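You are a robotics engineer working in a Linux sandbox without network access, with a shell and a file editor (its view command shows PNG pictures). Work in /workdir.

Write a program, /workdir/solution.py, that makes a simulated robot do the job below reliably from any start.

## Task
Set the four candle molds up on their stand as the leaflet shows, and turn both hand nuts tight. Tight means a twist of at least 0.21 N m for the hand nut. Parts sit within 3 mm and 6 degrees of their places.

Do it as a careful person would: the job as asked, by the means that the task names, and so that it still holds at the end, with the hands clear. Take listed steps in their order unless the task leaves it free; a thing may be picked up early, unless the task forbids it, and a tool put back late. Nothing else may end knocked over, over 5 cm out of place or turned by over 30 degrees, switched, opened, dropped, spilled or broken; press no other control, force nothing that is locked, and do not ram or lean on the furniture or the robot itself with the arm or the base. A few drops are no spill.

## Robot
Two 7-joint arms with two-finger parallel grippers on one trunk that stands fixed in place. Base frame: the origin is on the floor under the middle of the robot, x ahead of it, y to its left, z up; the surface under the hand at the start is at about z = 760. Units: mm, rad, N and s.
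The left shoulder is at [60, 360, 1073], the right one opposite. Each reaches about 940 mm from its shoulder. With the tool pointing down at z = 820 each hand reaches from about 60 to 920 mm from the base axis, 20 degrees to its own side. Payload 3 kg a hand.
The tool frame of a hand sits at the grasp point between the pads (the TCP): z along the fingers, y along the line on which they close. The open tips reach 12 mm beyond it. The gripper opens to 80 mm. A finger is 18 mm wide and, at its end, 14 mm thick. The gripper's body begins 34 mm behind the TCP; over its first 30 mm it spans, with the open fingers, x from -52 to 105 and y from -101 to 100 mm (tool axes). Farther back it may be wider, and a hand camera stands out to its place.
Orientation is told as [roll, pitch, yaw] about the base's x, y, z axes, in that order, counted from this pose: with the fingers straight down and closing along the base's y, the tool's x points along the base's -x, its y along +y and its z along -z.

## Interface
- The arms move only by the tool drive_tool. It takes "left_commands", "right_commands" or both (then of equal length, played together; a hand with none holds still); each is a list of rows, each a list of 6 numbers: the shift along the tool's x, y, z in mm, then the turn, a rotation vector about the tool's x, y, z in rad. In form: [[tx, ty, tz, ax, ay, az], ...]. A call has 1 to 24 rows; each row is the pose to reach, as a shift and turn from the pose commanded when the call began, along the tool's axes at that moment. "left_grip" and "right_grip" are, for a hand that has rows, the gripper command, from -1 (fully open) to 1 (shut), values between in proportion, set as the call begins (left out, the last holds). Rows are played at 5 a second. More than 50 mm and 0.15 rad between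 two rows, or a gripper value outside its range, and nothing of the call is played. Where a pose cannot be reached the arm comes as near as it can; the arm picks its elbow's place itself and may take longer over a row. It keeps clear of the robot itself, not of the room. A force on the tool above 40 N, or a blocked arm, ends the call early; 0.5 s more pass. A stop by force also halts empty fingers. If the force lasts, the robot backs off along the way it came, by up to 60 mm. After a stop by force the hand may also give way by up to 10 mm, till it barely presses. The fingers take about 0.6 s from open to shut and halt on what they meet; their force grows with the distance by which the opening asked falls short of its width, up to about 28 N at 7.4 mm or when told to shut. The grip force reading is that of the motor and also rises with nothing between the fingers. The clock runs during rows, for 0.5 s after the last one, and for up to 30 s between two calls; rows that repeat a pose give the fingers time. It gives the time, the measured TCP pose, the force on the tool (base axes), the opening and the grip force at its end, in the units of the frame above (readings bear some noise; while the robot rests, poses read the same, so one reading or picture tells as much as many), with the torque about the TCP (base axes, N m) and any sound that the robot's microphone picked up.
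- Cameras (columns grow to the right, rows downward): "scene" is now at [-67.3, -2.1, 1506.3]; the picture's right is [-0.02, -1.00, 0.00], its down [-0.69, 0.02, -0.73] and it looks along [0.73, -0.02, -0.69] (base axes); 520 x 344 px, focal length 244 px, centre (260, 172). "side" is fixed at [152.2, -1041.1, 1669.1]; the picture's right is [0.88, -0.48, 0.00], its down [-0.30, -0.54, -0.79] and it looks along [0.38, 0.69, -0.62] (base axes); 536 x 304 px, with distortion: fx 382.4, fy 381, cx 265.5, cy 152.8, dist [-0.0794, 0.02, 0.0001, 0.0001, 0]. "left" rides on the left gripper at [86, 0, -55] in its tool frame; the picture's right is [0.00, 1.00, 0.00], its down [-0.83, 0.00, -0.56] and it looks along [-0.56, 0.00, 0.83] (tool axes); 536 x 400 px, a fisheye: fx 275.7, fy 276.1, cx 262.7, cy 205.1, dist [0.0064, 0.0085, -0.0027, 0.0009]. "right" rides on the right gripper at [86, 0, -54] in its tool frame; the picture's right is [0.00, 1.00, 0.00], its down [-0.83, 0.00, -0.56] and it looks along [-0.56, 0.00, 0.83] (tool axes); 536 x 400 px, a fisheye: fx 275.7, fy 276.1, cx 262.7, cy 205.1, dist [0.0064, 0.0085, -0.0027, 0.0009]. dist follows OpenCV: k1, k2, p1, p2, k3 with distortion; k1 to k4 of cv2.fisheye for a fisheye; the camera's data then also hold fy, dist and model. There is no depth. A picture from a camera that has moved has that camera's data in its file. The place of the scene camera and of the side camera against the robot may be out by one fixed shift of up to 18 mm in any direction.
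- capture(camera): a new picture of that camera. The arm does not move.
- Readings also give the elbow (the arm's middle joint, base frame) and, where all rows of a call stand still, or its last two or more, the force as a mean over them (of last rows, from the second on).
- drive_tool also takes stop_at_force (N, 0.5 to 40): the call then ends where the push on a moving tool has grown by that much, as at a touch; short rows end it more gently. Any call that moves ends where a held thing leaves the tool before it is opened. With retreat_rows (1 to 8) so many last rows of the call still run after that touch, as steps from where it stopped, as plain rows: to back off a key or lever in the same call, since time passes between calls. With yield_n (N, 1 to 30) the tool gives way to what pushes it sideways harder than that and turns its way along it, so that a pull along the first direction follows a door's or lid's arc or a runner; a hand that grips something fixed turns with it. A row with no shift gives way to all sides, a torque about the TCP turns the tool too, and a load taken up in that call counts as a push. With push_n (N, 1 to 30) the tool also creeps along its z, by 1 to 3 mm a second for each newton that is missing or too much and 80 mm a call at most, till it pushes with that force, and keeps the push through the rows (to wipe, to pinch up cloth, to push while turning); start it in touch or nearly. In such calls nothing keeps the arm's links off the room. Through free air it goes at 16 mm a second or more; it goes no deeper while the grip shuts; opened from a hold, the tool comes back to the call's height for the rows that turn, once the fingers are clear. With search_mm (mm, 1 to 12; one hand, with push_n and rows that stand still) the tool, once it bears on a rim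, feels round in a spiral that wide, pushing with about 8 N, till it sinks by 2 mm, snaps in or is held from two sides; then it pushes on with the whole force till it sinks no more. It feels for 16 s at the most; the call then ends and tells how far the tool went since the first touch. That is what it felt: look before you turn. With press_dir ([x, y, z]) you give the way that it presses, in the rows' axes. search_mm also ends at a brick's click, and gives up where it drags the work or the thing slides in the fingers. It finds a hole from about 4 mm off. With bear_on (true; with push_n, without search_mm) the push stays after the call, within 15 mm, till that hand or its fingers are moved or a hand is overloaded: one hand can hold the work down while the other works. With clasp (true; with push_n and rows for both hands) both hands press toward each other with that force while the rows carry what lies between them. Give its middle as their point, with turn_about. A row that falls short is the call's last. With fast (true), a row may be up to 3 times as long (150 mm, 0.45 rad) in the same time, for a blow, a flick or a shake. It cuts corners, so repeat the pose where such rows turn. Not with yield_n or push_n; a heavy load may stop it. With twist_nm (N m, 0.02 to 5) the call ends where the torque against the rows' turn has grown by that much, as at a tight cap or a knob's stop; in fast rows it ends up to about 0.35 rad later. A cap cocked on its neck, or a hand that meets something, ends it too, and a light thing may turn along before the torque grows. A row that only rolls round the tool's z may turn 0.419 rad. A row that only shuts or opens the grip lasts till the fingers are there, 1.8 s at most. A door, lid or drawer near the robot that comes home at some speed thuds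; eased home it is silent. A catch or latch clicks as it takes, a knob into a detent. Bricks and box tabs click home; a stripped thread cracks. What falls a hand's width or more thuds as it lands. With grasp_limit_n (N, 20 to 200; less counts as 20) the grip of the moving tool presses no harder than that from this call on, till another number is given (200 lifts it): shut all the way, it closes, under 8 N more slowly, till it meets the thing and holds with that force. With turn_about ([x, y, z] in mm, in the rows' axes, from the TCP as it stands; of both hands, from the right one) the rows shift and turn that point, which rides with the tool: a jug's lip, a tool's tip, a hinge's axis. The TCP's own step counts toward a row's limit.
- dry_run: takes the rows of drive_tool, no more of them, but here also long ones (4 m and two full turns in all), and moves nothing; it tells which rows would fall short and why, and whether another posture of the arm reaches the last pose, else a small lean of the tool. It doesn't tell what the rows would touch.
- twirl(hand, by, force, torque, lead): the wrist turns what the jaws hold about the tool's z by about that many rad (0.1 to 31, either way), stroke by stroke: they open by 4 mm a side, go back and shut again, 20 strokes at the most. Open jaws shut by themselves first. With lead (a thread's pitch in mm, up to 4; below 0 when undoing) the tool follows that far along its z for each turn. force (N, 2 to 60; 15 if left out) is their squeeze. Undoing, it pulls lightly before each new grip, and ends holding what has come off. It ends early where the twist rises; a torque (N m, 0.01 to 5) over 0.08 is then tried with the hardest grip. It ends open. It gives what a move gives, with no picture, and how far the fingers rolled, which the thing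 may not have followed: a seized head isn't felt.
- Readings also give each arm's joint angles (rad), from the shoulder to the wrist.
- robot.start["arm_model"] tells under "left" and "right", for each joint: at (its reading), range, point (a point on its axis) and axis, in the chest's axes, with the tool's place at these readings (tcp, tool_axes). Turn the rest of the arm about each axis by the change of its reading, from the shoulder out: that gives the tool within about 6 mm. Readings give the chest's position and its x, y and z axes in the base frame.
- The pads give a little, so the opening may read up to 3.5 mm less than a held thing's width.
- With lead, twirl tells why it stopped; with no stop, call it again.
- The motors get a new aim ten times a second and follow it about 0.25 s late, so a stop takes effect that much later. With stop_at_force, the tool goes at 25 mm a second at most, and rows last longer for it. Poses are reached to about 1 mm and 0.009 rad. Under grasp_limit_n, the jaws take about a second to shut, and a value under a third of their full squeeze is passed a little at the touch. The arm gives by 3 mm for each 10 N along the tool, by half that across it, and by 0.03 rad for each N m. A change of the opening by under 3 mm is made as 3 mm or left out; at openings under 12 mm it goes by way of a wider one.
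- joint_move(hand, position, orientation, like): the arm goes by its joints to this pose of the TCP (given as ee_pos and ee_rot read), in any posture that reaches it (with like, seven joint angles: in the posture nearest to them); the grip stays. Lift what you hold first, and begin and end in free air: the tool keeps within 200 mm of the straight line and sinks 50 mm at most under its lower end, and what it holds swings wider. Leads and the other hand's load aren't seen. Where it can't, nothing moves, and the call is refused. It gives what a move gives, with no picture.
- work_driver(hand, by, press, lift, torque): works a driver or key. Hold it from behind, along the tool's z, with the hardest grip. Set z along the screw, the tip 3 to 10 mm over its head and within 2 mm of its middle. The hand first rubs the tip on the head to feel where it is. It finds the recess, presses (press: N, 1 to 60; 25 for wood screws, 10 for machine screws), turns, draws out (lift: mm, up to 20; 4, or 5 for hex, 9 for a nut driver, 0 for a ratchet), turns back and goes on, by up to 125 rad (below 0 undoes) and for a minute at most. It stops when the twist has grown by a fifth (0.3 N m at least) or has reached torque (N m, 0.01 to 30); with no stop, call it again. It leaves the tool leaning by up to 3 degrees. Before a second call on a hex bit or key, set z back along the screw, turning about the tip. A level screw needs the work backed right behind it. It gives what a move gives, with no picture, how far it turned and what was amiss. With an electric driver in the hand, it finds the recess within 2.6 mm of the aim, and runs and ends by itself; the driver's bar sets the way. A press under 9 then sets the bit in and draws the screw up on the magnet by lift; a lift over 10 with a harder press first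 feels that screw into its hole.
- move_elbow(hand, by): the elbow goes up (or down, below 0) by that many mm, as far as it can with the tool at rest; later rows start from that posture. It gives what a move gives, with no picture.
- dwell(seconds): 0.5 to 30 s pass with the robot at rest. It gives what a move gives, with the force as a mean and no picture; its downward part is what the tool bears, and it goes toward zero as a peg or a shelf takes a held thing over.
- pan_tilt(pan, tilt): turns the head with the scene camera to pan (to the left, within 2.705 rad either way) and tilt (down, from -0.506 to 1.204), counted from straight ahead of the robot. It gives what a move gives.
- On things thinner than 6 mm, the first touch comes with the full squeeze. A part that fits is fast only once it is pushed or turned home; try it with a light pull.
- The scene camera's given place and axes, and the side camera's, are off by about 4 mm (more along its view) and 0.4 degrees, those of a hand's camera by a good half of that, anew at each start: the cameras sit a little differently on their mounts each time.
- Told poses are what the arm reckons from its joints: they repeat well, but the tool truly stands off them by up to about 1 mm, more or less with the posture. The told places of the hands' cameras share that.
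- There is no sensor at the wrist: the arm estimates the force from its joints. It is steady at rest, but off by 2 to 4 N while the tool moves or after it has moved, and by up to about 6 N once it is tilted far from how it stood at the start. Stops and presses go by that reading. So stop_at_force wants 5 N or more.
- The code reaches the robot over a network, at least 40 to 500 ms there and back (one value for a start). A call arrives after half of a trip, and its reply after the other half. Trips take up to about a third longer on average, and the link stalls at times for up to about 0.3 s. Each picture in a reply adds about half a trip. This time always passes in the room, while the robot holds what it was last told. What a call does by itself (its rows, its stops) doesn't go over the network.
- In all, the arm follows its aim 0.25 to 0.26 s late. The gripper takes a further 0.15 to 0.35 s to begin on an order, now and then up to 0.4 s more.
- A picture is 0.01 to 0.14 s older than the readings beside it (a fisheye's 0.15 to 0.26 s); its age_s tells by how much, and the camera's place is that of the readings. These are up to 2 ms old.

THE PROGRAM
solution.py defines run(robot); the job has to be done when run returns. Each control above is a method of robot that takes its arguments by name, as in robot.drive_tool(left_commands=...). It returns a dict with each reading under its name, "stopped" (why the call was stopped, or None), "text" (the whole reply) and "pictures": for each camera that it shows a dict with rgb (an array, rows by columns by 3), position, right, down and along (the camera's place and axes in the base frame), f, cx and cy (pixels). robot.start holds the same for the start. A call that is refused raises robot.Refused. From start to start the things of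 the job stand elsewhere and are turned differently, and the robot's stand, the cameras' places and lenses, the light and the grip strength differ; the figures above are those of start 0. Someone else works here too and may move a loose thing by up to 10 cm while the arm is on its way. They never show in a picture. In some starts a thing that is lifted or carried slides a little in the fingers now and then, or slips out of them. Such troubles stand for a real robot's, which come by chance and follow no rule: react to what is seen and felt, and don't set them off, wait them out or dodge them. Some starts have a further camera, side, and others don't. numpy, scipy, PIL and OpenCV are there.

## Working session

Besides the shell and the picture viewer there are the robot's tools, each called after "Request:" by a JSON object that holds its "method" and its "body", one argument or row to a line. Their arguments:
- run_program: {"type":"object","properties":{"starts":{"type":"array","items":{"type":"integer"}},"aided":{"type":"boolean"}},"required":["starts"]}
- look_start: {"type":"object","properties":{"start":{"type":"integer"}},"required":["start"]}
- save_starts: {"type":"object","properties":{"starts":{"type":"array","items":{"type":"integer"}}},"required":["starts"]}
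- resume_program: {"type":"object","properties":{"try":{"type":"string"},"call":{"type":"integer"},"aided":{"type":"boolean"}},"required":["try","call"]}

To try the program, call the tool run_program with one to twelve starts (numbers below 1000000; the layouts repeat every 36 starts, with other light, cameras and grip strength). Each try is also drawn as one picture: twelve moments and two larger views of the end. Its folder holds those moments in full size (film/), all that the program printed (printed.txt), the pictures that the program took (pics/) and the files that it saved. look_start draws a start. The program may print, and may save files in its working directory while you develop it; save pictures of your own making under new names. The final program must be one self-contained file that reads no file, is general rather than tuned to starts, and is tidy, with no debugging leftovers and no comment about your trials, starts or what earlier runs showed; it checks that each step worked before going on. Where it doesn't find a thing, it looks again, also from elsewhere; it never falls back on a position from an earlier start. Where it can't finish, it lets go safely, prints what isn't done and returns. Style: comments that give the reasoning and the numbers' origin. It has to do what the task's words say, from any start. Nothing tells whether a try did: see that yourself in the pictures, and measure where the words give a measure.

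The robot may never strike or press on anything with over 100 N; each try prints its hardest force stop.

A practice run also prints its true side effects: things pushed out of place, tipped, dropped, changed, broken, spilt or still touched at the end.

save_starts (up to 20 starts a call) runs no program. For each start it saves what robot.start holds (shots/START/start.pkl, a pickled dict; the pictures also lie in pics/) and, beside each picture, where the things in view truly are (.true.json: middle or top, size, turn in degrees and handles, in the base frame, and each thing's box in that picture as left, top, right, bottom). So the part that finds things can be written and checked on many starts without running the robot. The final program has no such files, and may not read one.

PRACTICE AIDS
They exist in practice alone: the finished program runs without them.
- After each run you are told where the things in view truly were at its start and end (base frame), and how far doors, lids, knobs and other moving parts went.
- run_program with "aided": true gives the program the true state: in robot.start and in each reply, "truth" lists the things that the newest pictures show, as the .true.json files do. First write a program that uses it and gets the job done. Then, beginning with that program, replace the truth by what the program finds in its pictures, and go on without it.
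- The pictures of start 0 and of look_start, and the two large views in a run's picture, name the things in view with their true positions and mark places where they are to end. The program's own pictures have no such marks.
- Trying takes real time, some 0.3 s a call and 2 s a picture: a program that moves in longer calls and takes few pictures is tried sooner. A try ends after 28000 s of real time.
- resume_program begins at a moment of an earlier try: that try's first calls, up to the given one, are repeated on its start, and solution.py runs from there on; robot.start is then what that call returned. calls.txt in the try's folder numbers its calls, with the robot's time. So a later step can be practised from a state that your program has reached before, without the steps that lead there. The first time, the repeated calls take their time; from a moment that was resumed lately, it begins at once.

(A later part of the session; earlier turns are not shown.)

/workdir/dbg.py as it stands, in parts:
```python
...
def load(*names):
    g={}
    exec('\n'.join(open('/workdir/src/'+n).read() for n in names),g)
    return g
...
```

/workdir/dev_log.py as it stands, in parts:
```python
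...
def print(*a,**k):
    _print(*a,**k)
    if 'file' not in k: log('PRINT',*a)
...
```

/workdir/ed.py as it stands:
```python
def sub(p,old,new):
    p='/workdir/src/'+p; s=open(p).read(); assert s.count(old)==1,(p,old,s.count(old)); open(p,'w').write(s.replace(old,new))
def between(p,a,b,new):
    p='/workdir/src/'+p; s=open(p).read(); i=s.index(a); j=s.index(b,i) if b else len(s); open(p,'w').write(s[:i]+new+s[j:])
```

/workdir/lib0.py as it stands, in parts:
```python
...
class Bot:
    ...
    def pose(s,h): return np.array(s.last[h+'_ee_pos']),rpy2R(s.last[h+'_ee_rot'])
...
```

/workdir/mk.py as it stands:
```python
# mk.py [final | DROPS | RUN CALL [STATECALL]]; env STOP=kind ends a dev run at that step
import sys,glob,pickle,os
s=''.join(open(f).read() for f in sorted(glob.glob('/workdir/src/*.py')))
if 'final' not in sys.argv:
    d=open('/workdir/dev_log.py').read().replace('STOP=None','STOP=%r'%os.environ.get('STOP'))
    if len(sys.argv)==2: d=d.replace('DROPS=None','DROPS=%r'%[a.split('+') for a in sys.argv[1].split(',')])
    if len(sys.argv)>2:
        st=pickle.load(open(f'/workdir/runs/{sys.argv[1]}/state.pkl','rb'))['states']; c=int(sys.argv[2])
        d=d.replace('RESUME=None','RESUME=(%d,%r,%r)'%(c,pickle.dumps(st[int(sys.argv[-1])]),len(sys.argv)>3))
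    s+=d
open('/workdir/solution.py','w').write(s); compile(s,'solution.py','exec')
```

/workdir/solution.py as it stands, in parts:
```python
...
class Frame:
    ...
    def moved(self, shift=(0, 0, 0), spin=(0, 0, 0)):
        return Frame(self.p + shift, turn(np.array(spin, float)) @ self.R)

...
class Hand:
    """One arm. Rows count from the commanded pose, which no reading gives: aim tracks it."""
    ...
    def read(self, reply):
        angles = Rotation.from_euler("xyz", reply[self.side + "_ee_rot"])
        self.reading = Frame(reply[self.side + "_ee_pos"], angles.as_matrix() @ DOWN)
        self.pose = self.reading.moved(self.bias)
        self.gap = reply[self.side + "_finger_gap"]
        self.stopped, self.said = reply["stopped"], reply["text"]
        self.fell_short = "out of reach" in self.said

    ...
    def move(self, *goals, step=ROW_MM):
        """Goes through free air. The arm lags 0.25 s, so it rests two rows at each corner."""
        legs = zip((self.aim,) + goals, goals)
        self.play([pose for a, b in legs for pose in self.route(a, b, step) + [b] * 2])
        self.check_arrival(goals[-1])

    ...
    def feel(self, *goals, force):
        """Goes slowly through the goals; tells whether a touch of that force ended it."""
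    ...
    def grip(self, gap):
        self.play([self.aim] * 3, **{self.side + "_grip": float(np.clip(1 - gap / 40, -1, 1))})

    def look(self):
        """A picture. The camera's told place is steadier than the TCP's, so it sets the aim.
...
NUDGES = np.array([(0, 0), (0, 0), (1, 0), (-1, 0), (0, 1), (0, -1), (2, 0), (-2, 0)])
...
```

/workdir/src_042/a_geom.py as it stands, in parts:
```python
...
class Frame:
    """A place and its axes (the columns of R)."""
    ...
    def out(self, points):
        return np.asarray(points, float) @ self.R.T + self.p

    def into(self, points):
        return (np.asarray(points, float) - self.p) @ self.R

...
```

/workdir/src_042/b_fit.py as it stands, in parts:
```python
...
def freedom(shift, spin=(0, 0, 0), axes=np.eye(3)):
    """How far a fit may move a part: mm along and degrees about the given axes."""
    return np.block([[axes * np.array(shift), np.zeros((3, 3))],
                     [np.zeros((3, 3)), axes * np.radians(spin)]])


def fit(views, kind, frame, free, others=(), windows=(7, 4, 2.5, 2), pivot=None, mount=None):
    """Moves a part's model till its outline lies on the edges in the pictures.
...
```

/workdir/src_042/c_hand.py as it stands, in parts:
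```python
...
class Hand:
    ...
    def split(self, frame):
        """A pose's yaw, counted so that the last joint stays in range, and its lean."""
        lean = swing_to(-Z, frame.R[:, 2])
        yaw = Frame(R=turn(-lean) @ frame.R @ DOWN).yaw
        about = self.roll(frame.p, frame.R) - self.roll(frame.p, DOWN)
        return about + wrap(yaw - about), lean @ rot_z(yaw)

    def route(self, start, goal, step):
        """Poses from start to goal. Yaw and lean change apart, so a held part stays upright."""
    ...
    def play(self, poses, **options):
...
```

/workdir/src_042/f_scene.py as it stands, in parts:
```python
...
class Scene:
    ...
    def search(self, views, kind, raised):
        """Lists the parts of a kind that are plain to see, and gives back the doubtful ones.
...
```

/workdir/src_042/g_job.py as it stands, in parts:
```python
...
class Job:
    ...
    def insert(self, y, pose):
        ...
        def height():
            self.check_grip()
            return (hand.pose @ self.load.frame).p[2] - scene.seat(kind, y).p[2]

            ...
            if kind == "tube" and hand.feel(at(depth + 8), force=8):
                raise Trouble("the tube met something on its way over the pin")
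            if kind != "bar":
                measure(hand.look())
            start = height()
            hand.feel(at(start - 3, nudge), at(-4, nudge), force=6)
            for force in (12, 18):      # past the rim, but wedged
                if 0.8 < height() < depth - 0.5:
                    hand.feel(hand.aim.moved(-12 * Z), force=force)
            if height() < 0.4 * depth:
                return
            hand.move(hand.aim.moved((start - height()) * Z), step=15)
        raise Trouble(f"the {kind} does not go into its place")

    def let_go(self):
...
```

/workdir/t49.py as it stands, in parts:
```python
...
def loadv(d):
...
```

View /workdir/o.png

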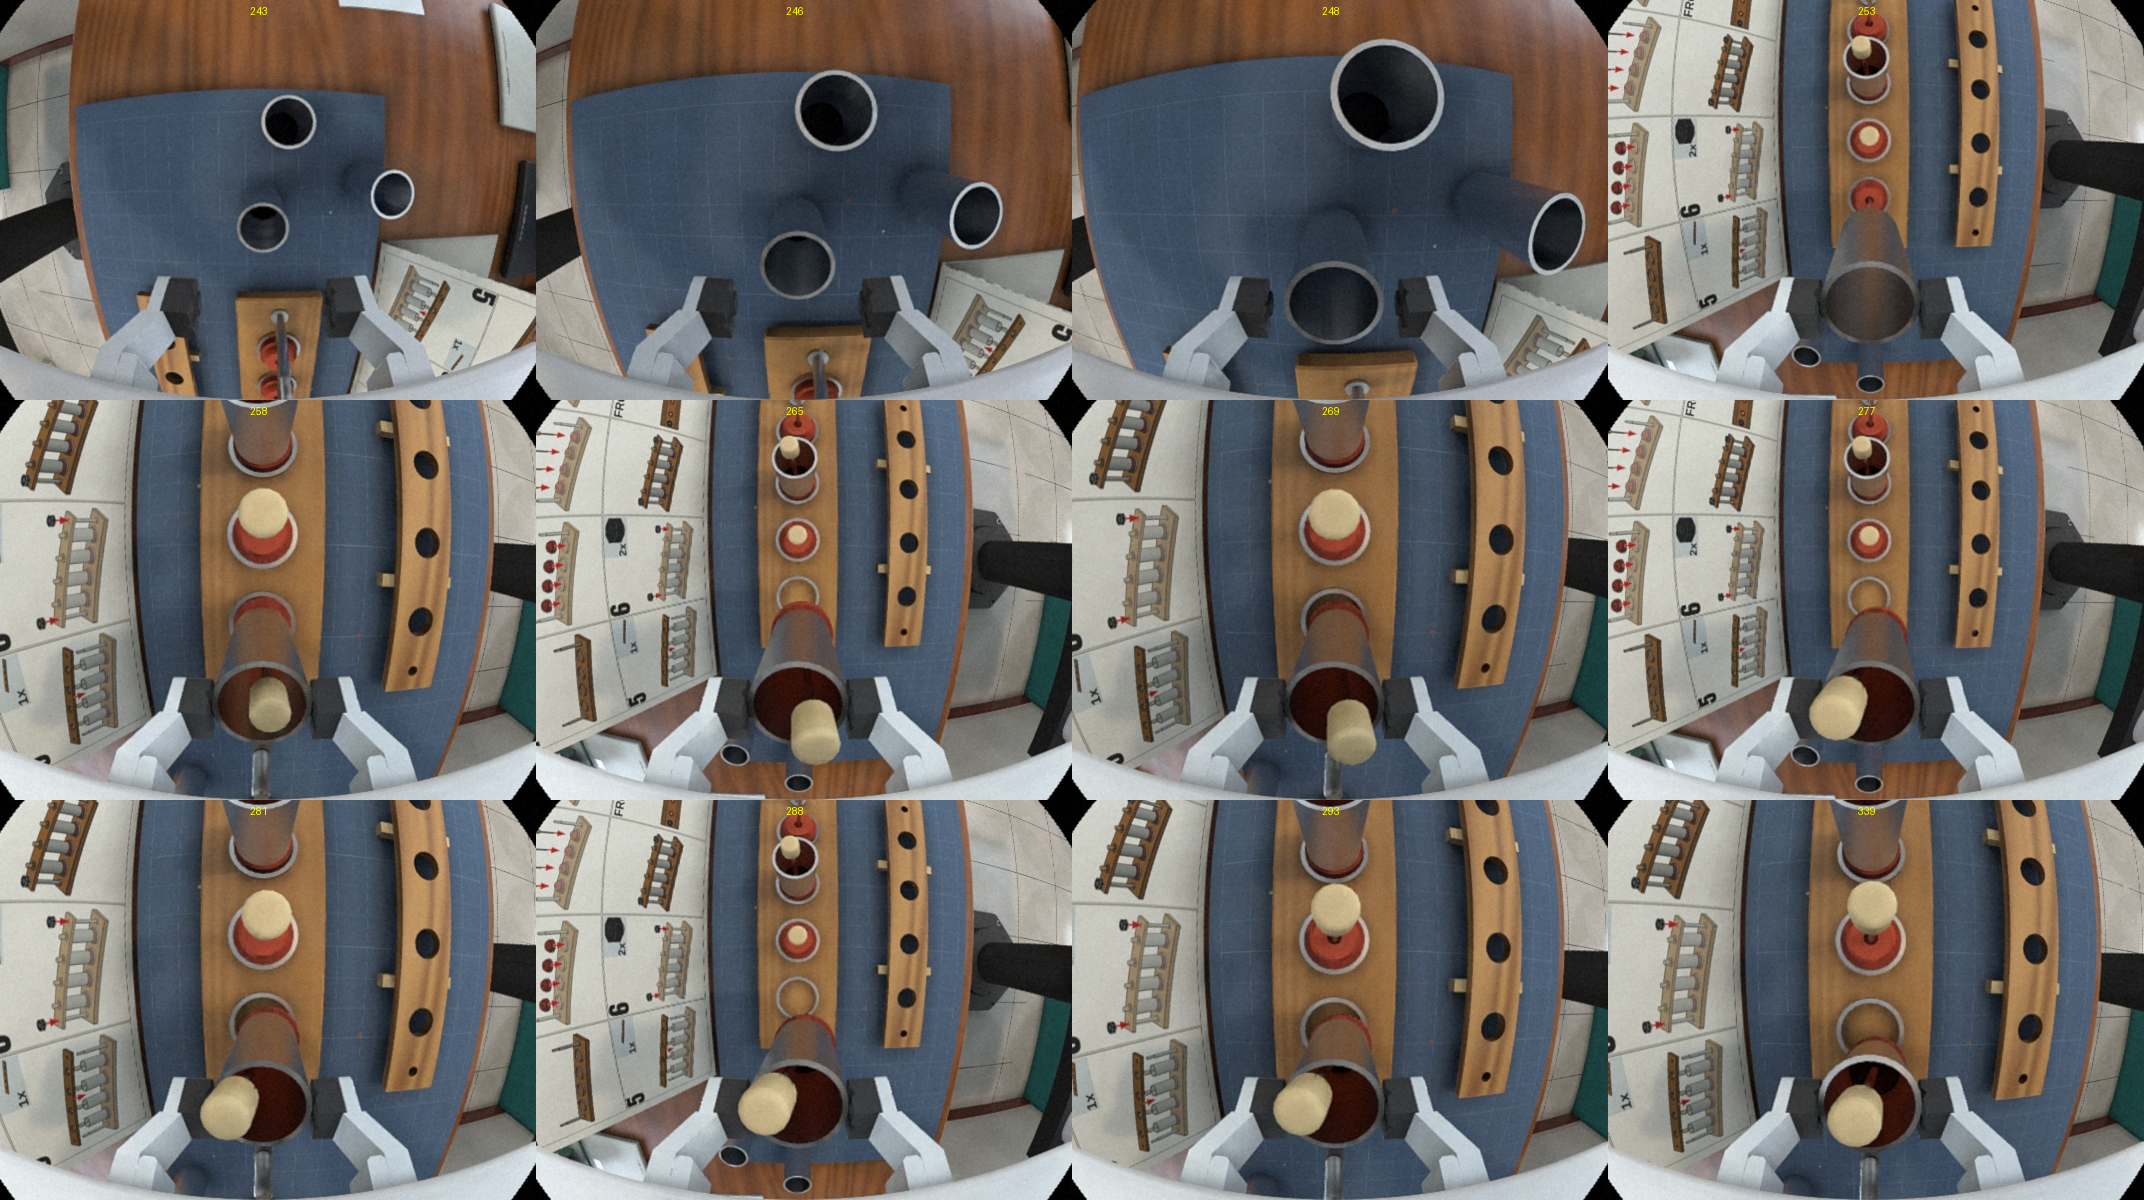

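```bash
cd /workdir && cat dbg.py | head -40; cat > t52.py <<'E'
from t49 import *
V={v.n:v for v in loadv('runs/043_start385') if v.n<350}
r=[V[n] for n in (6,10,12,15,17,19,22)]
f=fit(r,'stand',Frame((800,-60,772)),freedom((6,6,4),(0,0,2)),windows=(8,6,4,2.5,2,2),mount=Frame()); print(f.frame.p,f.score,f.mount.p)
l=[V[n] for n in (27,29,32,34)]
g=fit(l,'stand',f.frame,freedom((.7,.7,.7),(0,0,.1)),windows=(8,6,4,2.5,2,2),mount=Frame()); print(g.frame.p,g.score,g.mount.p)
for v in V.values():
    v.eye=v.told@(g.mount if 'left' in v.name else f.mount)
st=f.frame
for n in (228,233,253,258,265,269,277,281,288,293):
    v=V[n]; v.gap=35
    s=fit([v],'stand',st,freedom((4,4,.3),(0,0,1.5)),(),(9,6,4,2.5,2))
    t0=Frame(v.tool.out(3.5*Z)-78*Z)
    t=fit([v],'tube',t0,freedom((2,2,2),(2,2,0)),(),(9,6,4,2.5,2),pivot=78)
    p=max((fit([v],'plug',t.frame@Frame((0,0,-14-d)),freedom((.3,.3,3),(.5,.5,0)),[('tube',t.frame)]) for d in (0,4,8)),key=lambda f:f.merit)
    print(n,'stand',s.frame.p,'%.2f'%s.score,'tool z',v.tool.R[:,2],'tube foot',s.frame.into(t.frame.p),'axis',t.frame.R[:,2]*57.3,'%.2f'%t.score,'plug in tube',t.frame.into(p.frame.p),'%.2f/%d'%(p.score,p.count))
E
python3 t52.py; grep -h -B3 -A4 "feel 18" runs/0[23]*/log.txt runs/04*/log.txt | grep -A6 -B2 "gap 3[45]" | cut -c1-110 | head -90
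```

```text
import pickle, numpy as np, cv2
from PIL import Image
def load(*names):
    g={}
    exec('\n'.join(open('/workdir/src/'+n).read() for n in names),g)
    return g
def draw(g,view,items,others=(),sc=4,pad=25,size=None):
    im=cv2.resize(np.clip(view.rgb,0,255).astype(np.uint8),None,fx=sc,fy=sc,interpolation=cv2.INTER_CUBIC)
    allp=[]
    for kind,fr in items:
        e=g['visible_edges'](view,kind,fr,others)
        if not len(e): continue
        off,sure,_=g['match_edges'](view,e,2)
        px=view.project(e[:,:3]); allp.append(px)
        for p,o,s in zip(px,off,sure):
            c=(0,255,0) if abs(o)<1.2 and s>.15 else (255,0,255)
            cv2.circle(im,tuple(int(round(v)) for v in (p+.5)*sc-.5),1,c,-1)
    if allp and pad is not None:
        a=np.vstack(allp); lo=np.maximum(a.min(0)-pad,0); hi=a.max(0)+pad
        im=im[int(lo[1]*sc):int(hi[1]*sc),int(lo[0]*sc):int(hi[0]*sc)]
    return np.ascontiguousarray(im[::-1,::-1])
def sheet(ims,name,cols=4,cell=(390,390),labels=None):
    rows=(len(ims)+cols-1)//cols
    W=np.zeros((rows*cell[1],cols*cell[0],3),np.uint8)
    for k,im in enumerate(ims):
        s=min(cell[0]/im.shape[1],cell[1]/im.shape[0]); im=cv2.resize(im,(int(im.shape[1]*s),int(im.shape[0]*s)),interpolation=cv2.INTER_AREA if s<1 else cv2.INTER_CUBIC)
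        y,x=k//cols*cell[1],k%cols*cell[0]; W[y:y+im.shape[0],x:x+im.shape[1]]=im
        if labels: cv2.putText(W,str(labels[k]),(x+3,y+14),0,0.45,(255,255,0),1)
    Image.fromarray(W).save(name)
[799.02 -61.11 772.59] 0.987467747880575 [-0.27  2.65 -1.81]
[798.72 -60.82 772.57] 0.985440105890139 [0.54 2.29 1.38]
228 stand [798.74 -61.48 772.75] 0.81 tool z [ 0.7   0.   -0.72] tube foot [ -0.53 -32.3  165.85] axis [ 0.5   0.28 57.3 ] 0.81 plug in tube [  0.02   0.   -14.01] 1.00/7
233 stand [797.91 -61.63 772.59] 0.68 tool z [ 0.71 -0.   -0.71] tube foot [ -0.06 -29.13  52.84] axis [ 1.12 -1.9  57.26] 0.76 plug in tube [  0.   0. -14.] 0.00/0
253 stand [798.96 -60.73 772.66] 0.83 tool z [-0.01 -0.38 -0.93] tube foot [ -0.59  94.01 164.65] axis [ 0.12 -0.2  57.3 ] 0.96 plug in tube [ -0.01   0.01 -13.86] 0.12/41
258 stand [798.83 -60.37 772.65] 0.75 tool z [ 0.   -0.38 -0.93] tube foot [-0.04 95.6  52.17] axis [-0.2   0.02 57.3 ] 0.96 plug in tube [ -0.03  -0.59 -26.32] 1.00/41
265 stand [799.08 -60.67 772.66] 0.83 tool z [-0.   -0.38 -0.93] tube foot [ -3.2   90.24 168.17] axis [ 1.6   2.68 57.21] 0.75 plug in tube [ -0.02   0.02 -13.35] 0.20/41
269 stand [798.82 -60.18 772.61] 0.73 tool z [ 0.   -0.35 -0.94] tube foot [-1.77 97.97 52.09] axis [ 0.99 -2.16 57.25] 0.83 plug in tube [ -0.2   -0.04 -18.03] 0.80/40
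277 stand [799.04 -60.67 772.64] 0.84 tool z [-0.   -0.38 -0.93] tube foot [ -5.36  93.64 166.49] axis [ 3.02  0.04 57.22] 0.72 plug in tube [  0.04  -0.03 -22.65] 0.35/40
281 stand [799.03 -60.63 772.62] 0.73 tool z [-0.   -0.38 -0.93] tube foot [-2.36 97.67 52.88] axis [ 2.12 -2.02 57.23] 0.82 plug in tube [ -0.31   0.08 -11.88] 0.82/39
288 stand [799.27 -60.66 772.66] 0.86 tool z [ 0.   -0.38 -0.93] tube foot [ -5.43  98.14 166.86] axis [ 3.01 -2.93 57.15] 0.77 plug in tube [  0.03  -0.06 -22.59] 0.31/39
293 stand [798.93 -60.29 772.64] 0.72 tool z [-0.   -0.42 -0.91] tube foot [-2.98 99.7  51.17] axis [ 2.11 -2.71 57.2 ] 0.85 plug in tube [ -0.34   0.13 -11.04] 0.95/39
[214 439s]    placed plug -32.0 False [-0. -0. -0.] 0.00/0 
[215 442s]    feel 6 True off [-0.1 -0.3  5.2] gap 35.2 stopped in row 6 (right hand): the force on the tool c
[216 443s]    feel 12 True off [-0.3  0.5 11.9] gap 35.2 stopped in row 4 (right hand): the force on the tool 
[217 444s]    feel 18 True off [ 0.  -0.2 11.9] gap 35.2 stopped in row 4 (right hand): the force on the tool 
[220 448s]    stand [ 798.8 -159.6  773.9] -0.22 0.99/178
[220 448s]    placed tube -32.0 True [ 0.2 -0.3  0.6] 0.97/80 err [-1.1  0.1  2. ] tilt 0.0/0
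[220 448s] MOVE tube left [847.6 198.3 815. ] -> [650.8 133.9 854. ] cost 6.8 yaw -130->-80 lean -22
[224 461s]    follow tube [848.4 198.6 774.7] 0.83/139 err [ 0.4 -0.4  2.7] tilt 0.0/0
--
[252 520s]    placed plug -96.0 True [0.1 0.5 0. ] 1.00/15 err [0.2 0.5 2.2] tilt 0.0/0
[253 522s]    feel 6 True off [ 0.2  0.1 11.6] gap 35.2 stopped in row 5 (right hand): the force on the tool c
[255 525s]    feel 12 True off [ 0.4 -1.3  9.5] gap 35.2 
[257 528s]    feel 18 True off [ 0.1 -2.1 10.1] gap 35.2 
[260 531s]    stand [ 799.6 -160.1  774.1] -0.20 0.99/153
[260 531s]    placed tube -96.0 True [ 0.9 -2.1  1.2] 0.88/112 err [ 0.1 -0.2  1.8] tilt 0.0/0
[260 531s] MOVE tube left [850.9 138.8 814.2] -> [650.6  59.3 854.2] cost 4.5 yaw 180->-80 lean -15
[265 546s]    follow tube [851.  138.4 774.3] 0.82/136 err [ 0.  -0.6  2.3] tilt 0.0/0
--
[293 600s]    placed plug 96.0 True [ 0.3 -0.2 -0. ] 1.00/15 err [-0.4  1.4  2. ] tilt 0.0/0
[294 602s]    feel 6 True off [-0.1 -0.7  5.3] gap 35.2 stopped in row 7 (right hand): the force on the tool c
[295 604s]    feel 12 True off [ 0.2  0.3 11.9] gap 35.2 stopped in row 4 (right hand): the force on the tool 
[297 606s]    feel 18 True off [ 1.   0.6 11.8] gap 35.2 
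[300 610s]    stand [ 798.9 -159.2  774. ] -0.22 1.00/201
[300 610s]    placed tube 96.0 True [0.7 0.  0.5] 0.94/114 err [-0.9  0.9  2. ] tilt 0.0/0
[300 610s] MOVE bar right [ 670.3 -159.4  791.1] -> 0.0 cost 3.1 yaw 90->90 lean -0
[303 616s]    follow bar [ 670.2 -159.4  786. ] 1.00/232 err [0.2 0.6 2. ] tilt 0.0/0
--
[311 628s]    stand [ 799.3 -159.6  773.9] -0.23 0.97/190
--
--
[195 390s]    placed plug 32.0 True [0.7 0.1 0. ] 1.00/17 err [-0.3 -0.4  1. ] tilt 0.0/0
[196 393s]    feel 6 True off [ 0.4 -0.1  5.4] gap 35.8 stopped in row 8 (left hand): the force on the tool ch
[197 394s]    feel 12 True off [ 0.2 -0.4 11.6] gap 35.8 stopped in row 4 (left hand): the force on the tool c
[199 397s]    feel 18 True off [ 0.8 -0.8 12.1] gap 35.8 
[202 400s]    stand [ 799.1 -109.8  772.8] -0.04 1.00/246
[202 400s]    placed tube 32.0 True [ 1.1 -0.4 -0.1] 0.91/110 err [-0.8 -0.1  0.2] tilt 0.0/1
[202 400s] MOVE tube left [861.8 222.8 814.7] -> 96.0 cost 11.6 yaw -160->140 lean -15
[205 409s]    follow tube [862.9 222.9 774.5] 0.90/136 err [-0.1 -0.1  2.5] tilt 0.0/0
--
[217 431s]    placed plug 96.0 True [ 0.4 -0.   0. ] 1.00/15 err [-0.4  0.3  1. ] tilt 0.0/0
[218 433s]    feel 6 True off [ 0.6 -0.3 10.4] gap 35.8 stopped in row 5 (left hand): the force on the tool ch
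[220 436s]    feel 12 True off [0.2 0.7 7.8] gap 35.8 
[222 438s]    feel 18 True off [ 0.8  0.7 11.8] gap 35.8 
[225 441s]    stand [ 799.3 -109.4  772.9] -0.05 0.95/263
[225 441s]    placed tube 96.0 True [1.4 0.7 0.4] 0.86/114 err [-0.3  0.3  0.9] tilt 0.0/1
[225 441s] MOVE tube right [794.5 105.4 813.8] -> -32.0 cost 18.9 yaw 170->180 lean -38
[229 455s]    follow tube [793.5 105.6 773.9] 0.89/144 err [-1.5  0.6  1.9] tilt 0.0/0
--
[241 476s]    placed plug -32.0 True [0.7 0.1 0. ] 1.00/15 err [-0.6  0.1  1.2] tilt 0.0/0
[242 478s]    feel 6 True off [-0.2  0.8  9.1] gap 35.4 stopped in row 6 (right hand): the force on the tool c
[243 480s]    feel 12 True off [ 0.5 -1.3 10.3] gap 35.4 stopped in row 4 (right hand): the force on the tool 
[245 482s]    feel 18 True off [ 0.4  0.7 10.1] gap 35.4 
[248 485s]    stand [ 798.6 -109.5  773.2] -0.08 1.00/171
[248 485s]    placed tube -32.0 True [1.9 0.4 0.2] 0.68/110 err [-0.5  0.9 -0.1] tilt 0.0/2
[248 485s] MOVE tube left [864.1 105.2 813.3] -> [634.6 154.7 853.5] cost 7.8 yaw -170->-80 lean -22
[252 497s]    follow tube [864.5 105.1 773.5] 0.94/140 err [-0.5  0.1  1.5] tilt 0.0/0
--
[321 632s]    stand [ 798.7 -109.9  773.5] -0.12 0.95/197
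--
--
[193 397s]    placed plug -32.0 False [-0.  0. -0.] 0.00/0 
[194 399s]    feel 6 True off [ 0.4  0.3 11. ] gap 35.2 stopped in row 6 (right hand): the force on the tool c
[195 401s]    feel 12 True off [-0.3  0.2  9.9] gap 35.2 stopped in row 4 (right hand): the force on the tool 
[196 402s]    feel 18 True off [ 0.3 -0.2 10. ] gap 35.2 stopped in row 5 (right hand): the force on the tool 
[199 406s]    stand [ 801.3 -112.4  772.1] -0.09 0.99/140
[199 406s]    placed tube -32.0 True [0.5 0.2 1. ] 1.00/80 err [ 0.8 -2.2 -0.4] tilt 0.0/1
[199 406s] MOVE tube left [727.9 241.8 812.6] -> 32.0 cost 8.9 yaw -60->180 lean -30
[203 418s]    follow tube [728.2 242.5 772.5] 0.90/143 err [ 0.2 -0.5  0.5] tilt 0.0/0
--
[216 444s]    placed plug 32.0 True [0.5 0.  0. ] 1.00/15 err [ 1.1 -0.7 -0.1] tilt 0.0/0
[217 446s]    feel 6 True off [ 0.5 -0.7 10.1] gap 35.9 stopped in row 6 (left hand): the force on the tool ch
[218 448s]    feel 12 True off [0.1 0.4 8.9] gap 35.9 stopped in row 4 (left hand): the force on the tool chan
[220 451s]    feel 18 True off [ 1.1 -0.9 10.1] gap 35.9 
[223 454s]    stand [ 799.9 -110.8  771.8] 0.00 1.00/225
[223 454s]    placed tube 32.0 True [ 2.1 -1.1 -0.1] 0.73/111 err [ 1.  -0.8 -1.8] tilt 0.0/2
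[223 454s] MOVE tube left [831.8 162.3 811.3] -> 96.0 cost 13.5 yaw -140->140 lean -15
[226 462s]    follow tube [831.8 162.  771.7] 0.80/136 err [-0.2 -1.  -0.3] tilt 0.0/0
--
[238 486s]    placed plug 96.0 True [ 0.3  0.  -0. ] 1.00/16 err [-1.6 -0.1 -0.2] tilt 0.0/0
[239 488s]    feel 6 True off [ 0.9 -0.7  7.7] gap 35.2 stopped in row 7 (left hand): the force on the tool ch
[241 491s]    feel 12 True off [-0.2 -0.5  9.5] gap 35.2 
[243 494s]    feel 18 True off [-0.1 -0.1 11.9] gap 35.2 
[246 497s]    stand [ 799.6 -110.3  771.8] -0.02 1.00/231
[246 497s]    placed tube 96.0 True [ 0.6 -0.6  0.3] 0.89/114 err [-0.7 -0.9 -0.4] tilt 0.0/1
[246 497s] MOVE tube left [868.8 249.5 812.6] -> [620.9  92.7 852.8] cost 2.4 yaw -160->-80 lean -15
[249 504s]    follow tube [869.  249.1 772.5] 0.88/138 err [ 0.  -0.9  0.5] tilt 0.0/0
--
[277 561s]    placed plug -96.0 True [ 0.5 -0.4  0. ] 1.00/16 err [-0.  -3.4  0.1] tilt 0.0/0
[278 563s]    feel 6 True off [ 0.7  0.6 10.8] gap 35.4 stopped in row 6 (right hand): the force on the tool c
[279 565s]    feel 12 True off [0.  0.5 8.1] gap 35.4 stopped in row 5 (right hand): the force on the tool cha
```

```bash
cd /workdir && cat > t53.py <<'E'
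import glob,re,numpy as np
rows=[]
for f in sorted(glob.glob('runs/0*/log.txt')):
    if int(f[5:8])<15: continue
    cur=None
    for l in open(f):
        if 'MOVE' in l or 'PRINT' in l:
            if cur and cur['tr']: rows.append(cur)
            m=re.search(r'MOVE tube (\w+) .* -> (-?\d+\.0) cost .* yaw (-?\d+)->(-?\d+) lean (-?\d+)',l)
            cur=dict(f=f[5:-8],h=m[1],y=m[2],yaw=int(m[4]),lean=int(m[5]),tr=[],call=l.split()[0][1:],end='') if m else None
        elif cur:
            m=re.search(r'feel (6|12|18) (\w+) off \[(.*?)\] gap \S+ ?(.*)',l)
            if m:
                z=float(m[3].split()[2]); s='' if m[4].strip() else '~'
                if m[1]=='6': cur['tr'].append([(z-4,s)])
                elif cur['tr']: cur['tr'][-1].append((cur['tr'][-1][-1][0]-(12-z),s))
            m=re.search(r'placed tube \S+ (\w+ \[.*?\])',l)
            if m: cur['end']=m[1]
print(len(rows),'retries',sum(len(r['tr'])>1 for r in rows))
for r in rows:
    if len(r['tr'])>1 or r['tr'][0][-1][0]>2.3 or (len(r['tr'][0])>1 and r['tr'][0][1][0]>4):
        print(r['f'],r['call'],r['h'],r['y'],r['yaw'],r['lean'],' | '.join(' '.join('%.1f%s'%a for a in t) for t in r['tr']),r['end'])
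print(np.histogram([r['tr'][0][0][0] for r in rows],np.arange(-2,14))[0])
print(np.histogram([r['tr'][0][-1][0] for r in rows],np.arange(-2,14))[0])
E
python3 t53.py
```

```text
218 retries 3
019_start80 354 right 96.0 70 30 8.5 8.2 5.4~ | 1.4 -0.8 True [ 1.  -0.2  2.1]
019_start90 272 right 32.0 120 -22 6.3 4.1 1.6~ True [0.7 1.3 1. ]
019_start90 314 right -32.0 -180 -38 15.0 | 16.3 | 16.6 | 16.4 | 17.4 | 16.6 | 16.6 | 17.8 
019_start90 431 right 96.0 140 -15 4.5 2.6 2.5~ True [0.9 1.5 1.2]
019_start91 246 right -32.0 -180 -38 8.2 4.2 1.7~ True [2.8 0.6 0.1]
019_start91 322 right 96.0 150 -7 7.5 4.7~ 2.5~ True [ 0.7 -0.1  0.7]
021_start114 235 right -96.0 -90 -22 7.6 5.1~ 3.2~ True [ 0.9 -2.1  1.2]
021_start119 178 right -32.0 180 -53 7.0 4.9 2.9 True [0.5 0.2 1. ]
021_start129 318 right 96.0 140 -15 5.9 4.3 2.0~ True [0.  0.5 0.6]
021_start134 248 right 32.0 180 -38 3.6 3.4 3.3 True [1.1 0.2 0.4]
022_start151 237 right 32.0 -180 -53 6.0 4.4 1.7~ True [0.4 1.  0.6]
022_start161 191 left 32.0 180 -38 5.5 2.7~ 2.5~ True [ 2.1 -1.2  0.2]
022_start168 341 right 96.0 140 -15 4.2 3.2 2.5~ True [-0.3  0.5  0.7]
022_start173 208 right -32.0 180 -30 9.9 5.1~ 3.6~ True [1.1 0.1 0.3]
022_start173 350 right 96.0 140 -15 7.5 4.1 3.3~ True [0.6 0.3 0.8]
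030_start200 255 right -32.0 180 -22 6.1 4.1 2.0~ True [-0.   0.6  0.5]
030_start213 357 right 96.0 140 -15 6.9 3.9 2.5~ True [0.9 0.7 0.9]
036_start241 266 left -32.0 180 -45 7.5 4.8~ 5.0~ | 9.2 6.7 2.1~ True [-0.6  0.   0.2]
036_start241 301 left 32.0 -180 -30 7.2 4.9 3.2~ True [ 0.7 -1.1  0. ]
036_start241 323 left 96.0 150 -7 6.5 4.3 2.5~ True [-0.2  0.2  1.1]
036_start245 264 right 96.0 140 -15 6.3 4.6 1.9~ True [0.2 1.3 1. ]
042_start335 175 right 32.0 180 -38 7.7 4.5 1.9~ True [2.4 0.2 0.2]
[ 0  1 52 50 11 17 19 32 24  8  2  1  0  0  0]
[  2   9 120  66  11   5   0   2   0   0   0   0   0   0   0]
```

```bash
cd /workdir && sed -n 218,232p runs/043_start385/calls.txt | tr '\n' ';'; cat > mky.py <<'E'
import sys,glob
s=''.join(open(f).read() for f in sorted(glob.glob('/workdir/src/*.py')))+'\n\n'+open(sys.argv[1]).read().replace('MODE=None','MODE=%r'%sys.argv[2:])
open('solution.py','w').write(s); compile(s,'s','exec')
E
cat > y1.py <<'E'
MODE=None
def run(robot):
    h = Hand(robot, MODE[0]); h.look(); p0 = h.aim
    def say(tag):
        print(tag, (h.pose.p - p0.p).round(1), h.gap, [l for l in h.said.split("\n") if l.startswith(h.side + "_contact")], (h.stopped or "")[:30])
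    print(p0.p.round(1), robot.start[h.side + "_contact_force"], robot.start["stopped"])
    if MODE[1] == "wiggle":
        for n in NUDGES[2:6] * 1.5:
            side = Frame((*(p0.p[:2] + n), h.pose.p[2] + 1), p0.R)
            h.move(side, step=15); say("moved %s" % n)
            h.feel(side.moved(-12 * Z), force=18); say("pressed")
    if MODE[1] == "regrip":
        for _ in range(2):
            h.grip(44); say("open"); h.look(); h.grip(0); say("shut")
            h.feel(h.aim.moved(-12 * Z), force=18); say("pressed")
    if MODE[1] == "hard":
        for f in (18, 18, 24, 30):
            h.feel(h.aim.moved(-12 * Z), force=f); say("pressed %d" % f)
    h.look(); h.grip(44); h.move(h.aim.moved(40 * Z), step=20); h.look()
E
python3 mky.py y1.py left wiggle; python3 - <<'E'
import json
print(json.load(open('/workdir/runs/043_start385/pics/258_left.json')))
E
```

```text
218 413.0 s drive_tool;219 413.1 s capture;220 415.0 s drive_tool;221 420.4 s drive_tool;222 421.2 s drive_tool;223 421.3 s capture;224 423.3 s drive_tool;225 424.6 s drive_tool;226 426.3 s drive_tool;227 427.3 s drive_tool;228 428.5 s drive_tool;229 430.7 s drive_tool;230 430.8 s capture;231 432.8 s drive_tool;232 438.2 s drive_tool;{'position': [798.9, -21.8, 989.2], 'right': [-1.0, -0.0025, -0.0016], 'down': [-0.0027, 0.9787, 0.2054], 'along': [0.0011, 0.2054, -0.9787], 'f': 275.7, 'cx': 262.7, 'cy': 205.1, 'fy': 276.1, 'dist': [0.0064, 0.0085, -0.0027, 0.0009], 'model': 'fisheye', 'age_s': 0.171}
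```

Request:
{"method": "resume_program", "body": {
  "try": "043_start385",
  "call": 227
}}

```text
start 385: the program ran to its end; ended at 446 s after 17 calls; force stops 0; side effects: none; picture: runs/044_start385/film.png
truly, at the start (base frame, mm): mold plug middle [720.0, 155.0, 784.0], turned -90.0 degrees; wick pin middle [860.0, -273.0, 837.0], turned -90.0 degrees; mold tube middle [877.0, 218.0, 812.0], turned 79.0 degrees; mold plug middle [720.0, 230.0, 784.0], turned -90.0 degrees; wick pin middle [858.0, -328.0, 837.0], turned -90.0 degrees; mold tube middle [783.0, 194.0, 812.0], turned -24.0 degrees; mold plug middle [650.0, 193.0, 784.0], turned -105.0 degrees; wick pin middle [812.0, -273.0, 837.0], turned -90.0 degrees; mold tube middle [707.0, 303.0, 812.0], turned 67.0 degrees; mold plug middle [565.0, 230.0, 780.0], turned 172.0 degrees; wick pin middle [811.0, -328.0, 837.0], turned -90.0 degrees; mold tube middle [800.0, 266.0, 812.0], turned -175.0 degrees; clamp bar middle [670.0, -60.0, 789.0], turned -90.0 degrees; hand nut middle [733.0, -255.0, 780.0], turned -47.0 degrees; hand nut middle [703.0, -383.0, 780.0], turned 72.0 degrees; blue project board middle [740.0, -60.0, 780.0], turned -90.0 degrees
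truly, at the end (base frame, mm): mold plug middle [800.0, -92.0, 804.0], turned -145.0 degrees; wick pin middle [798.0, 33.0, 857.0], turned -40.0 degrees; mold tube middle [877.0, 218.0, 812.0], turned 79.0 degrees; mold plug middle [800.0, -156.0, 804.0], turned 175.0 degrees; wick pin middle [800.0, -28.0, 857.0], turned -60.0 degrees; mold tube middle [801.0, 34.0, 849.0], turned 157.0 degrees; mold plug middle [800.0, 35.0, 804.0], turned -124.0 degrees; wick pin middle [798.0, -154.0, 857.0], turned -70.0 degrees; mold tube middle [801.0, -93.0, 846.0], turned 49.0 degrees; mold plug middle [800.0, -28.0, 804.0], turned -5.0 degrees; wick pin middle [803.0, -92.0, 857.0], turned -110.0 degrees; mold tube middle [800.0, 266.0, 812.0], turned -175.0 degrees; clamp bar middle [670.0, -60.0, 789.0], turned -90.0 degrees; hand nut middle [733.0, -255.0, 780.0], turned -47.0 degrees; hand nut middle [703.0, -383.0, 780.0], turned 72.0 degrees; mold stand middle [800.0, -60.0, 841.0], turned -90.0 degrees
[801.4  36.5 891.1] [-0.4, -0.1, 1.9] None
moved [1.5 0. ] [ 1.2 -0.   1.1] 35.9 ['left_contact_force: [0.5, 0.2, 0.6]'] 
pressed [ 2.4 -0.2 -0.7] 35.9 ['left_contact_force: [0.2, 0.7, 2.3]'] 
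moved [-1.5  0. ] [-1.3  0.2 -0.2] 35.9 ['left_contact_force: [1.5, 0.8, 0.1]'] 
pressed [-0.9 -0.7 -0.7] 35.9 ['left_contact_force: [-0.6, -0.8, 2.1]'] 
moved [0.  1.5] [ 0.1  1.4 -0.1] 35.9 ['left_contact_force: [-0.5, -0.7, 0.5]'] 
pressed [ 1.2  1.2 -0.9] 35.9 ['left_contact_force: [0.6, -0.1, 1.9]'] 
moved [ 0.  -1.5] [ 0.2 -0.7  0. ] 35.9 ['left_contact_force: [0.8, -0.4, 0.6]'] 
pressed [ 0.8 -1.9 -1.3] 35.9 ['left_contact_force: [0.0, 0.0, 1.9]']
```

```bash
cd /workdir && python3 - <<'E'
s=open('y1.py').read()
s=s.replace('''        for f in (18, 18, 24, 30):
            h.feel(h.aim.moved(-12 * Z), force=f); say("pressed %d" % f)
''','''        for f, d in ((18, 12), (18, 24), (24, 24), (30, 30)):
            poses = h.route(h.aim, h.aim.moved(-d * Z), 4.5)
            h.play(poses + poses[-1:] * 2, stop_at_force=f); say("pressed %d %d" % (f, d))
            if d == 12: print(h.said)
            h.play([h.pose] * 2); say("  relaxed")
''')
open('y1.py','w').write(s)
E
python3 mky.py y1.py left hard
```

```text
(no output)
```

Request:
{"method": "resume_program", "body": {
  "try": "043_start385",
  "call": 227
}}

```text
start 385: the program ran to its end; ended at 442 s after 13 calls; force stops 0; side effects: none; picture: runs/045_start385/film.png
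truly, at the start (base frame, mm): mold plug middle [720.0, 155.0, 784.0], turned -90.0 degrees; wick pin middle [860.0, -273.0, 837.0], turned -90.0 degrees; mold tube middle [877.0, 218.0, 812.0], turned 79.0 degrees; mold plug middle [720.0, 230.0, 784.0], turned -90.0 degrees; wick pin middle [858.0, -328.0, 837.0], turned -90.0 degrees; mold tube middle [783.0, 194.0, 812.0], turned -24.0 degrees; mold plug middle [650.0, 193.0, 784.0], turned -105.0 degrees; wick pin middle [812.0, -273.0, 837.0], turned -90.0 degrees; mold tube middle [707.0, 303.0, 812.0], turned 67.0 degrees; mold plug middle [565.0, 230.0, 780.0], turned 172.0 degrees; wick pin middle [811.0, -328.0, 837.0], turned -90.0 degrees; mold tube middle [800.0, 266.0, 812.0], turned -175.0 degrees; clamp bar middle [670.0, -60.0, 789.0], turned -90.0 degrees; hand nut middle [733.0, -255.0, 780.0], turned -47.0 degrees; hand nut middle [703.0, -383.0, 780.0], turned 72.0 degrees; blue project board middle [740.0, -60.0, 780.0], turned -90.0 degrees
truly, at the end (base frame, mm): mold plug middle [801.0, -92.0, 804.0], turned -145.0 degrees; wick pin middle [800.0, 34.0, 857.0], turned -39.0 degrees; mold tube middle [877.0, 218.0, 812.0], turned 79.0 degrees; mold plug middle [800.0, -156.0, 804.0], turned 175.0 degrees; wick pin middle [800.0, -28.0, 857.0], turned -60.0 degrees; mold tube middle [803.0, 36.0, 847.0], turned 157.0 degrees; mold plug middle [802.0, 36.0, 804.0], turned -124.0 degrees; wick pin middle [798.0, -154.0, 857.0], turned -71.0 degrees; mold tube middle [801.0, -93.0, 846.0], turned 49.0 degrees; mold plug middle [800.0, -28.0, 804.0], turned -5.0 degrees; wick pin middle [803.0, -92.0, 857.0], turned -110.0 degrees; mold tube middle [800.0, 266.0, 812.0], turned -175.0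 degrees; clamp bar middle [670.0, -60.0, 789.0], turned -90.0 degrees; hand nut middle [733.0, -255.0, 780.0], turned -47.0 degrees; hand nut middle [703.0, -383.0, 780.0], turned 72.0 degrees; mold stand middle [800.0, -60.0, 841.0], turned -90.0 degrees
[801.4  36.5 891.1] [-0.4, -0.1, 1.9] None
pressed 18 12 [ 1.1 -0.4 -0.9] 35.9 ['left_contact_force: [-2.3, 0.3, 17.1]'] 
time: 429.0
left_ee_pos: [802.5, 36.1, 890.2]
left_ee_rot: [-0.003, 0.406, 1.573]
left_contact_force: [-2.3, 0.3, 17.1]
left_mean force: [-2.63, 0.32, 16.99]
left_torque: [0.14, 0.3, 0.14]
left_finger_gap: 35.9
left_gripper_force: 37.0
left_joint angles: [0.368, 1.026, -0.049, 0.99, 0.497, 1.035, 1.679]
left_elbow: [354.1, 251.2, 1166.0]
right_ee_pos: [560.1, -429.9, 1198.9]
right_ee_rot: [0.001, -0.004, 1.571]
right_contact_force: [-0.2, 1.3, 0.0]
right_mean force: [-0.32, 1.25, 0.1]
right_torque: [-0.3, 0.05, 0.05]
right_finger_gap: 21.1
right_gripper_force: 0.0
right_joint angles: [-0.194, -0.178, 0.051, 1.941, 0.012, 1.381, -1.717]
right_elbow: [85.8, -361.2, 1399.0]
left joints allow a turn about the tool's z of: [5.76, -0.349]
chest position: [-0.5, -0.1, 1072.9]
chest axes: [[1.0, 0.0, 0.0004], [0.0, 1.0, 0.0], [-0.0004, 0.0, 1.0]]
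head pan, tilt: [-0.061, 0.777]
  relaxed [ 1.  -0.2 -0.4] 35.9 ['left_contact_force: [0.0, 0.2, 3.0]'] 
pressed 18 24 [ 1.4 -1.1 -6.7] 36.3 ['left_contact_force: [-1.1, 1.0, 2.8]'] stopped in row 7 (left hand): 
  relaxed [ 1.4 -1.1 -6.7] 36.3 ['left_contact_force: [-1.2, 0.6, 2.6]'] 
pressed 24 24 [ 2.  -1.1 -7.6] 36.3 ['left_contact_force: [-1.6, 0.3, 1.5]'] stopped in row 6 (left hand): 
  relaxed [ 2.3 -1.1 -7.6] 36.3 ['left_contact_force: [-0.3, 0.4, 3.1]'] 
pressed 30 30 [  2.1  -0.1 -11.4] 36.3 ['left_contact_force: [-0.7, 2.1, 4.9]'] stopped in row 7 (left hand): 
  relaxed [  2.   -0.1 -11.3] 36.3 ['left_contact_force: [1.1, 3.1, 3.0]']
```

```bash
cd /workdir && python3 - <<'E'
from ed import *
sub('g_job.py','''                    hand.feel(hand.aim.moved(-12 * Z), force=force)
''','''                    hand.feel(hand.aim.moved(-12 * Z), force=force)
            # A tube that wedges below the plug's 3 mm taper would lift the plug if drawn off. A
            # stretched arm gives by 1 mm for 1.5 N, so it needs a longer way to press that home.
            if kind == "tube" and 3 < height() < depth - 3:
                hand.feel(hand.aim.moved(-24 * Z), force=18)
''')
E
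python3 mk.py final; awk 'length>100{print FILENAME": "FNR}' solution.py; cp solution.py final_046.py; cp -r src src_046; diff final_043.py final_046.py; md5sum solution.py
```

```text
1521a1522,1525
>             # A tube that wedges below the plug's 3 mm taper would lift the plug if drawn off. A
>             # stretched arm gives by 1 mm for 1.5 N, so it needs a longer way to press that home.
>             if kind == "tube" and 3 < height() < depth - 3:
>                 hand.feel(hand.aim.moved(-24 * Z), force=18)
3c70d65953a8348c2bc7b0d7360751de  solution.py
```

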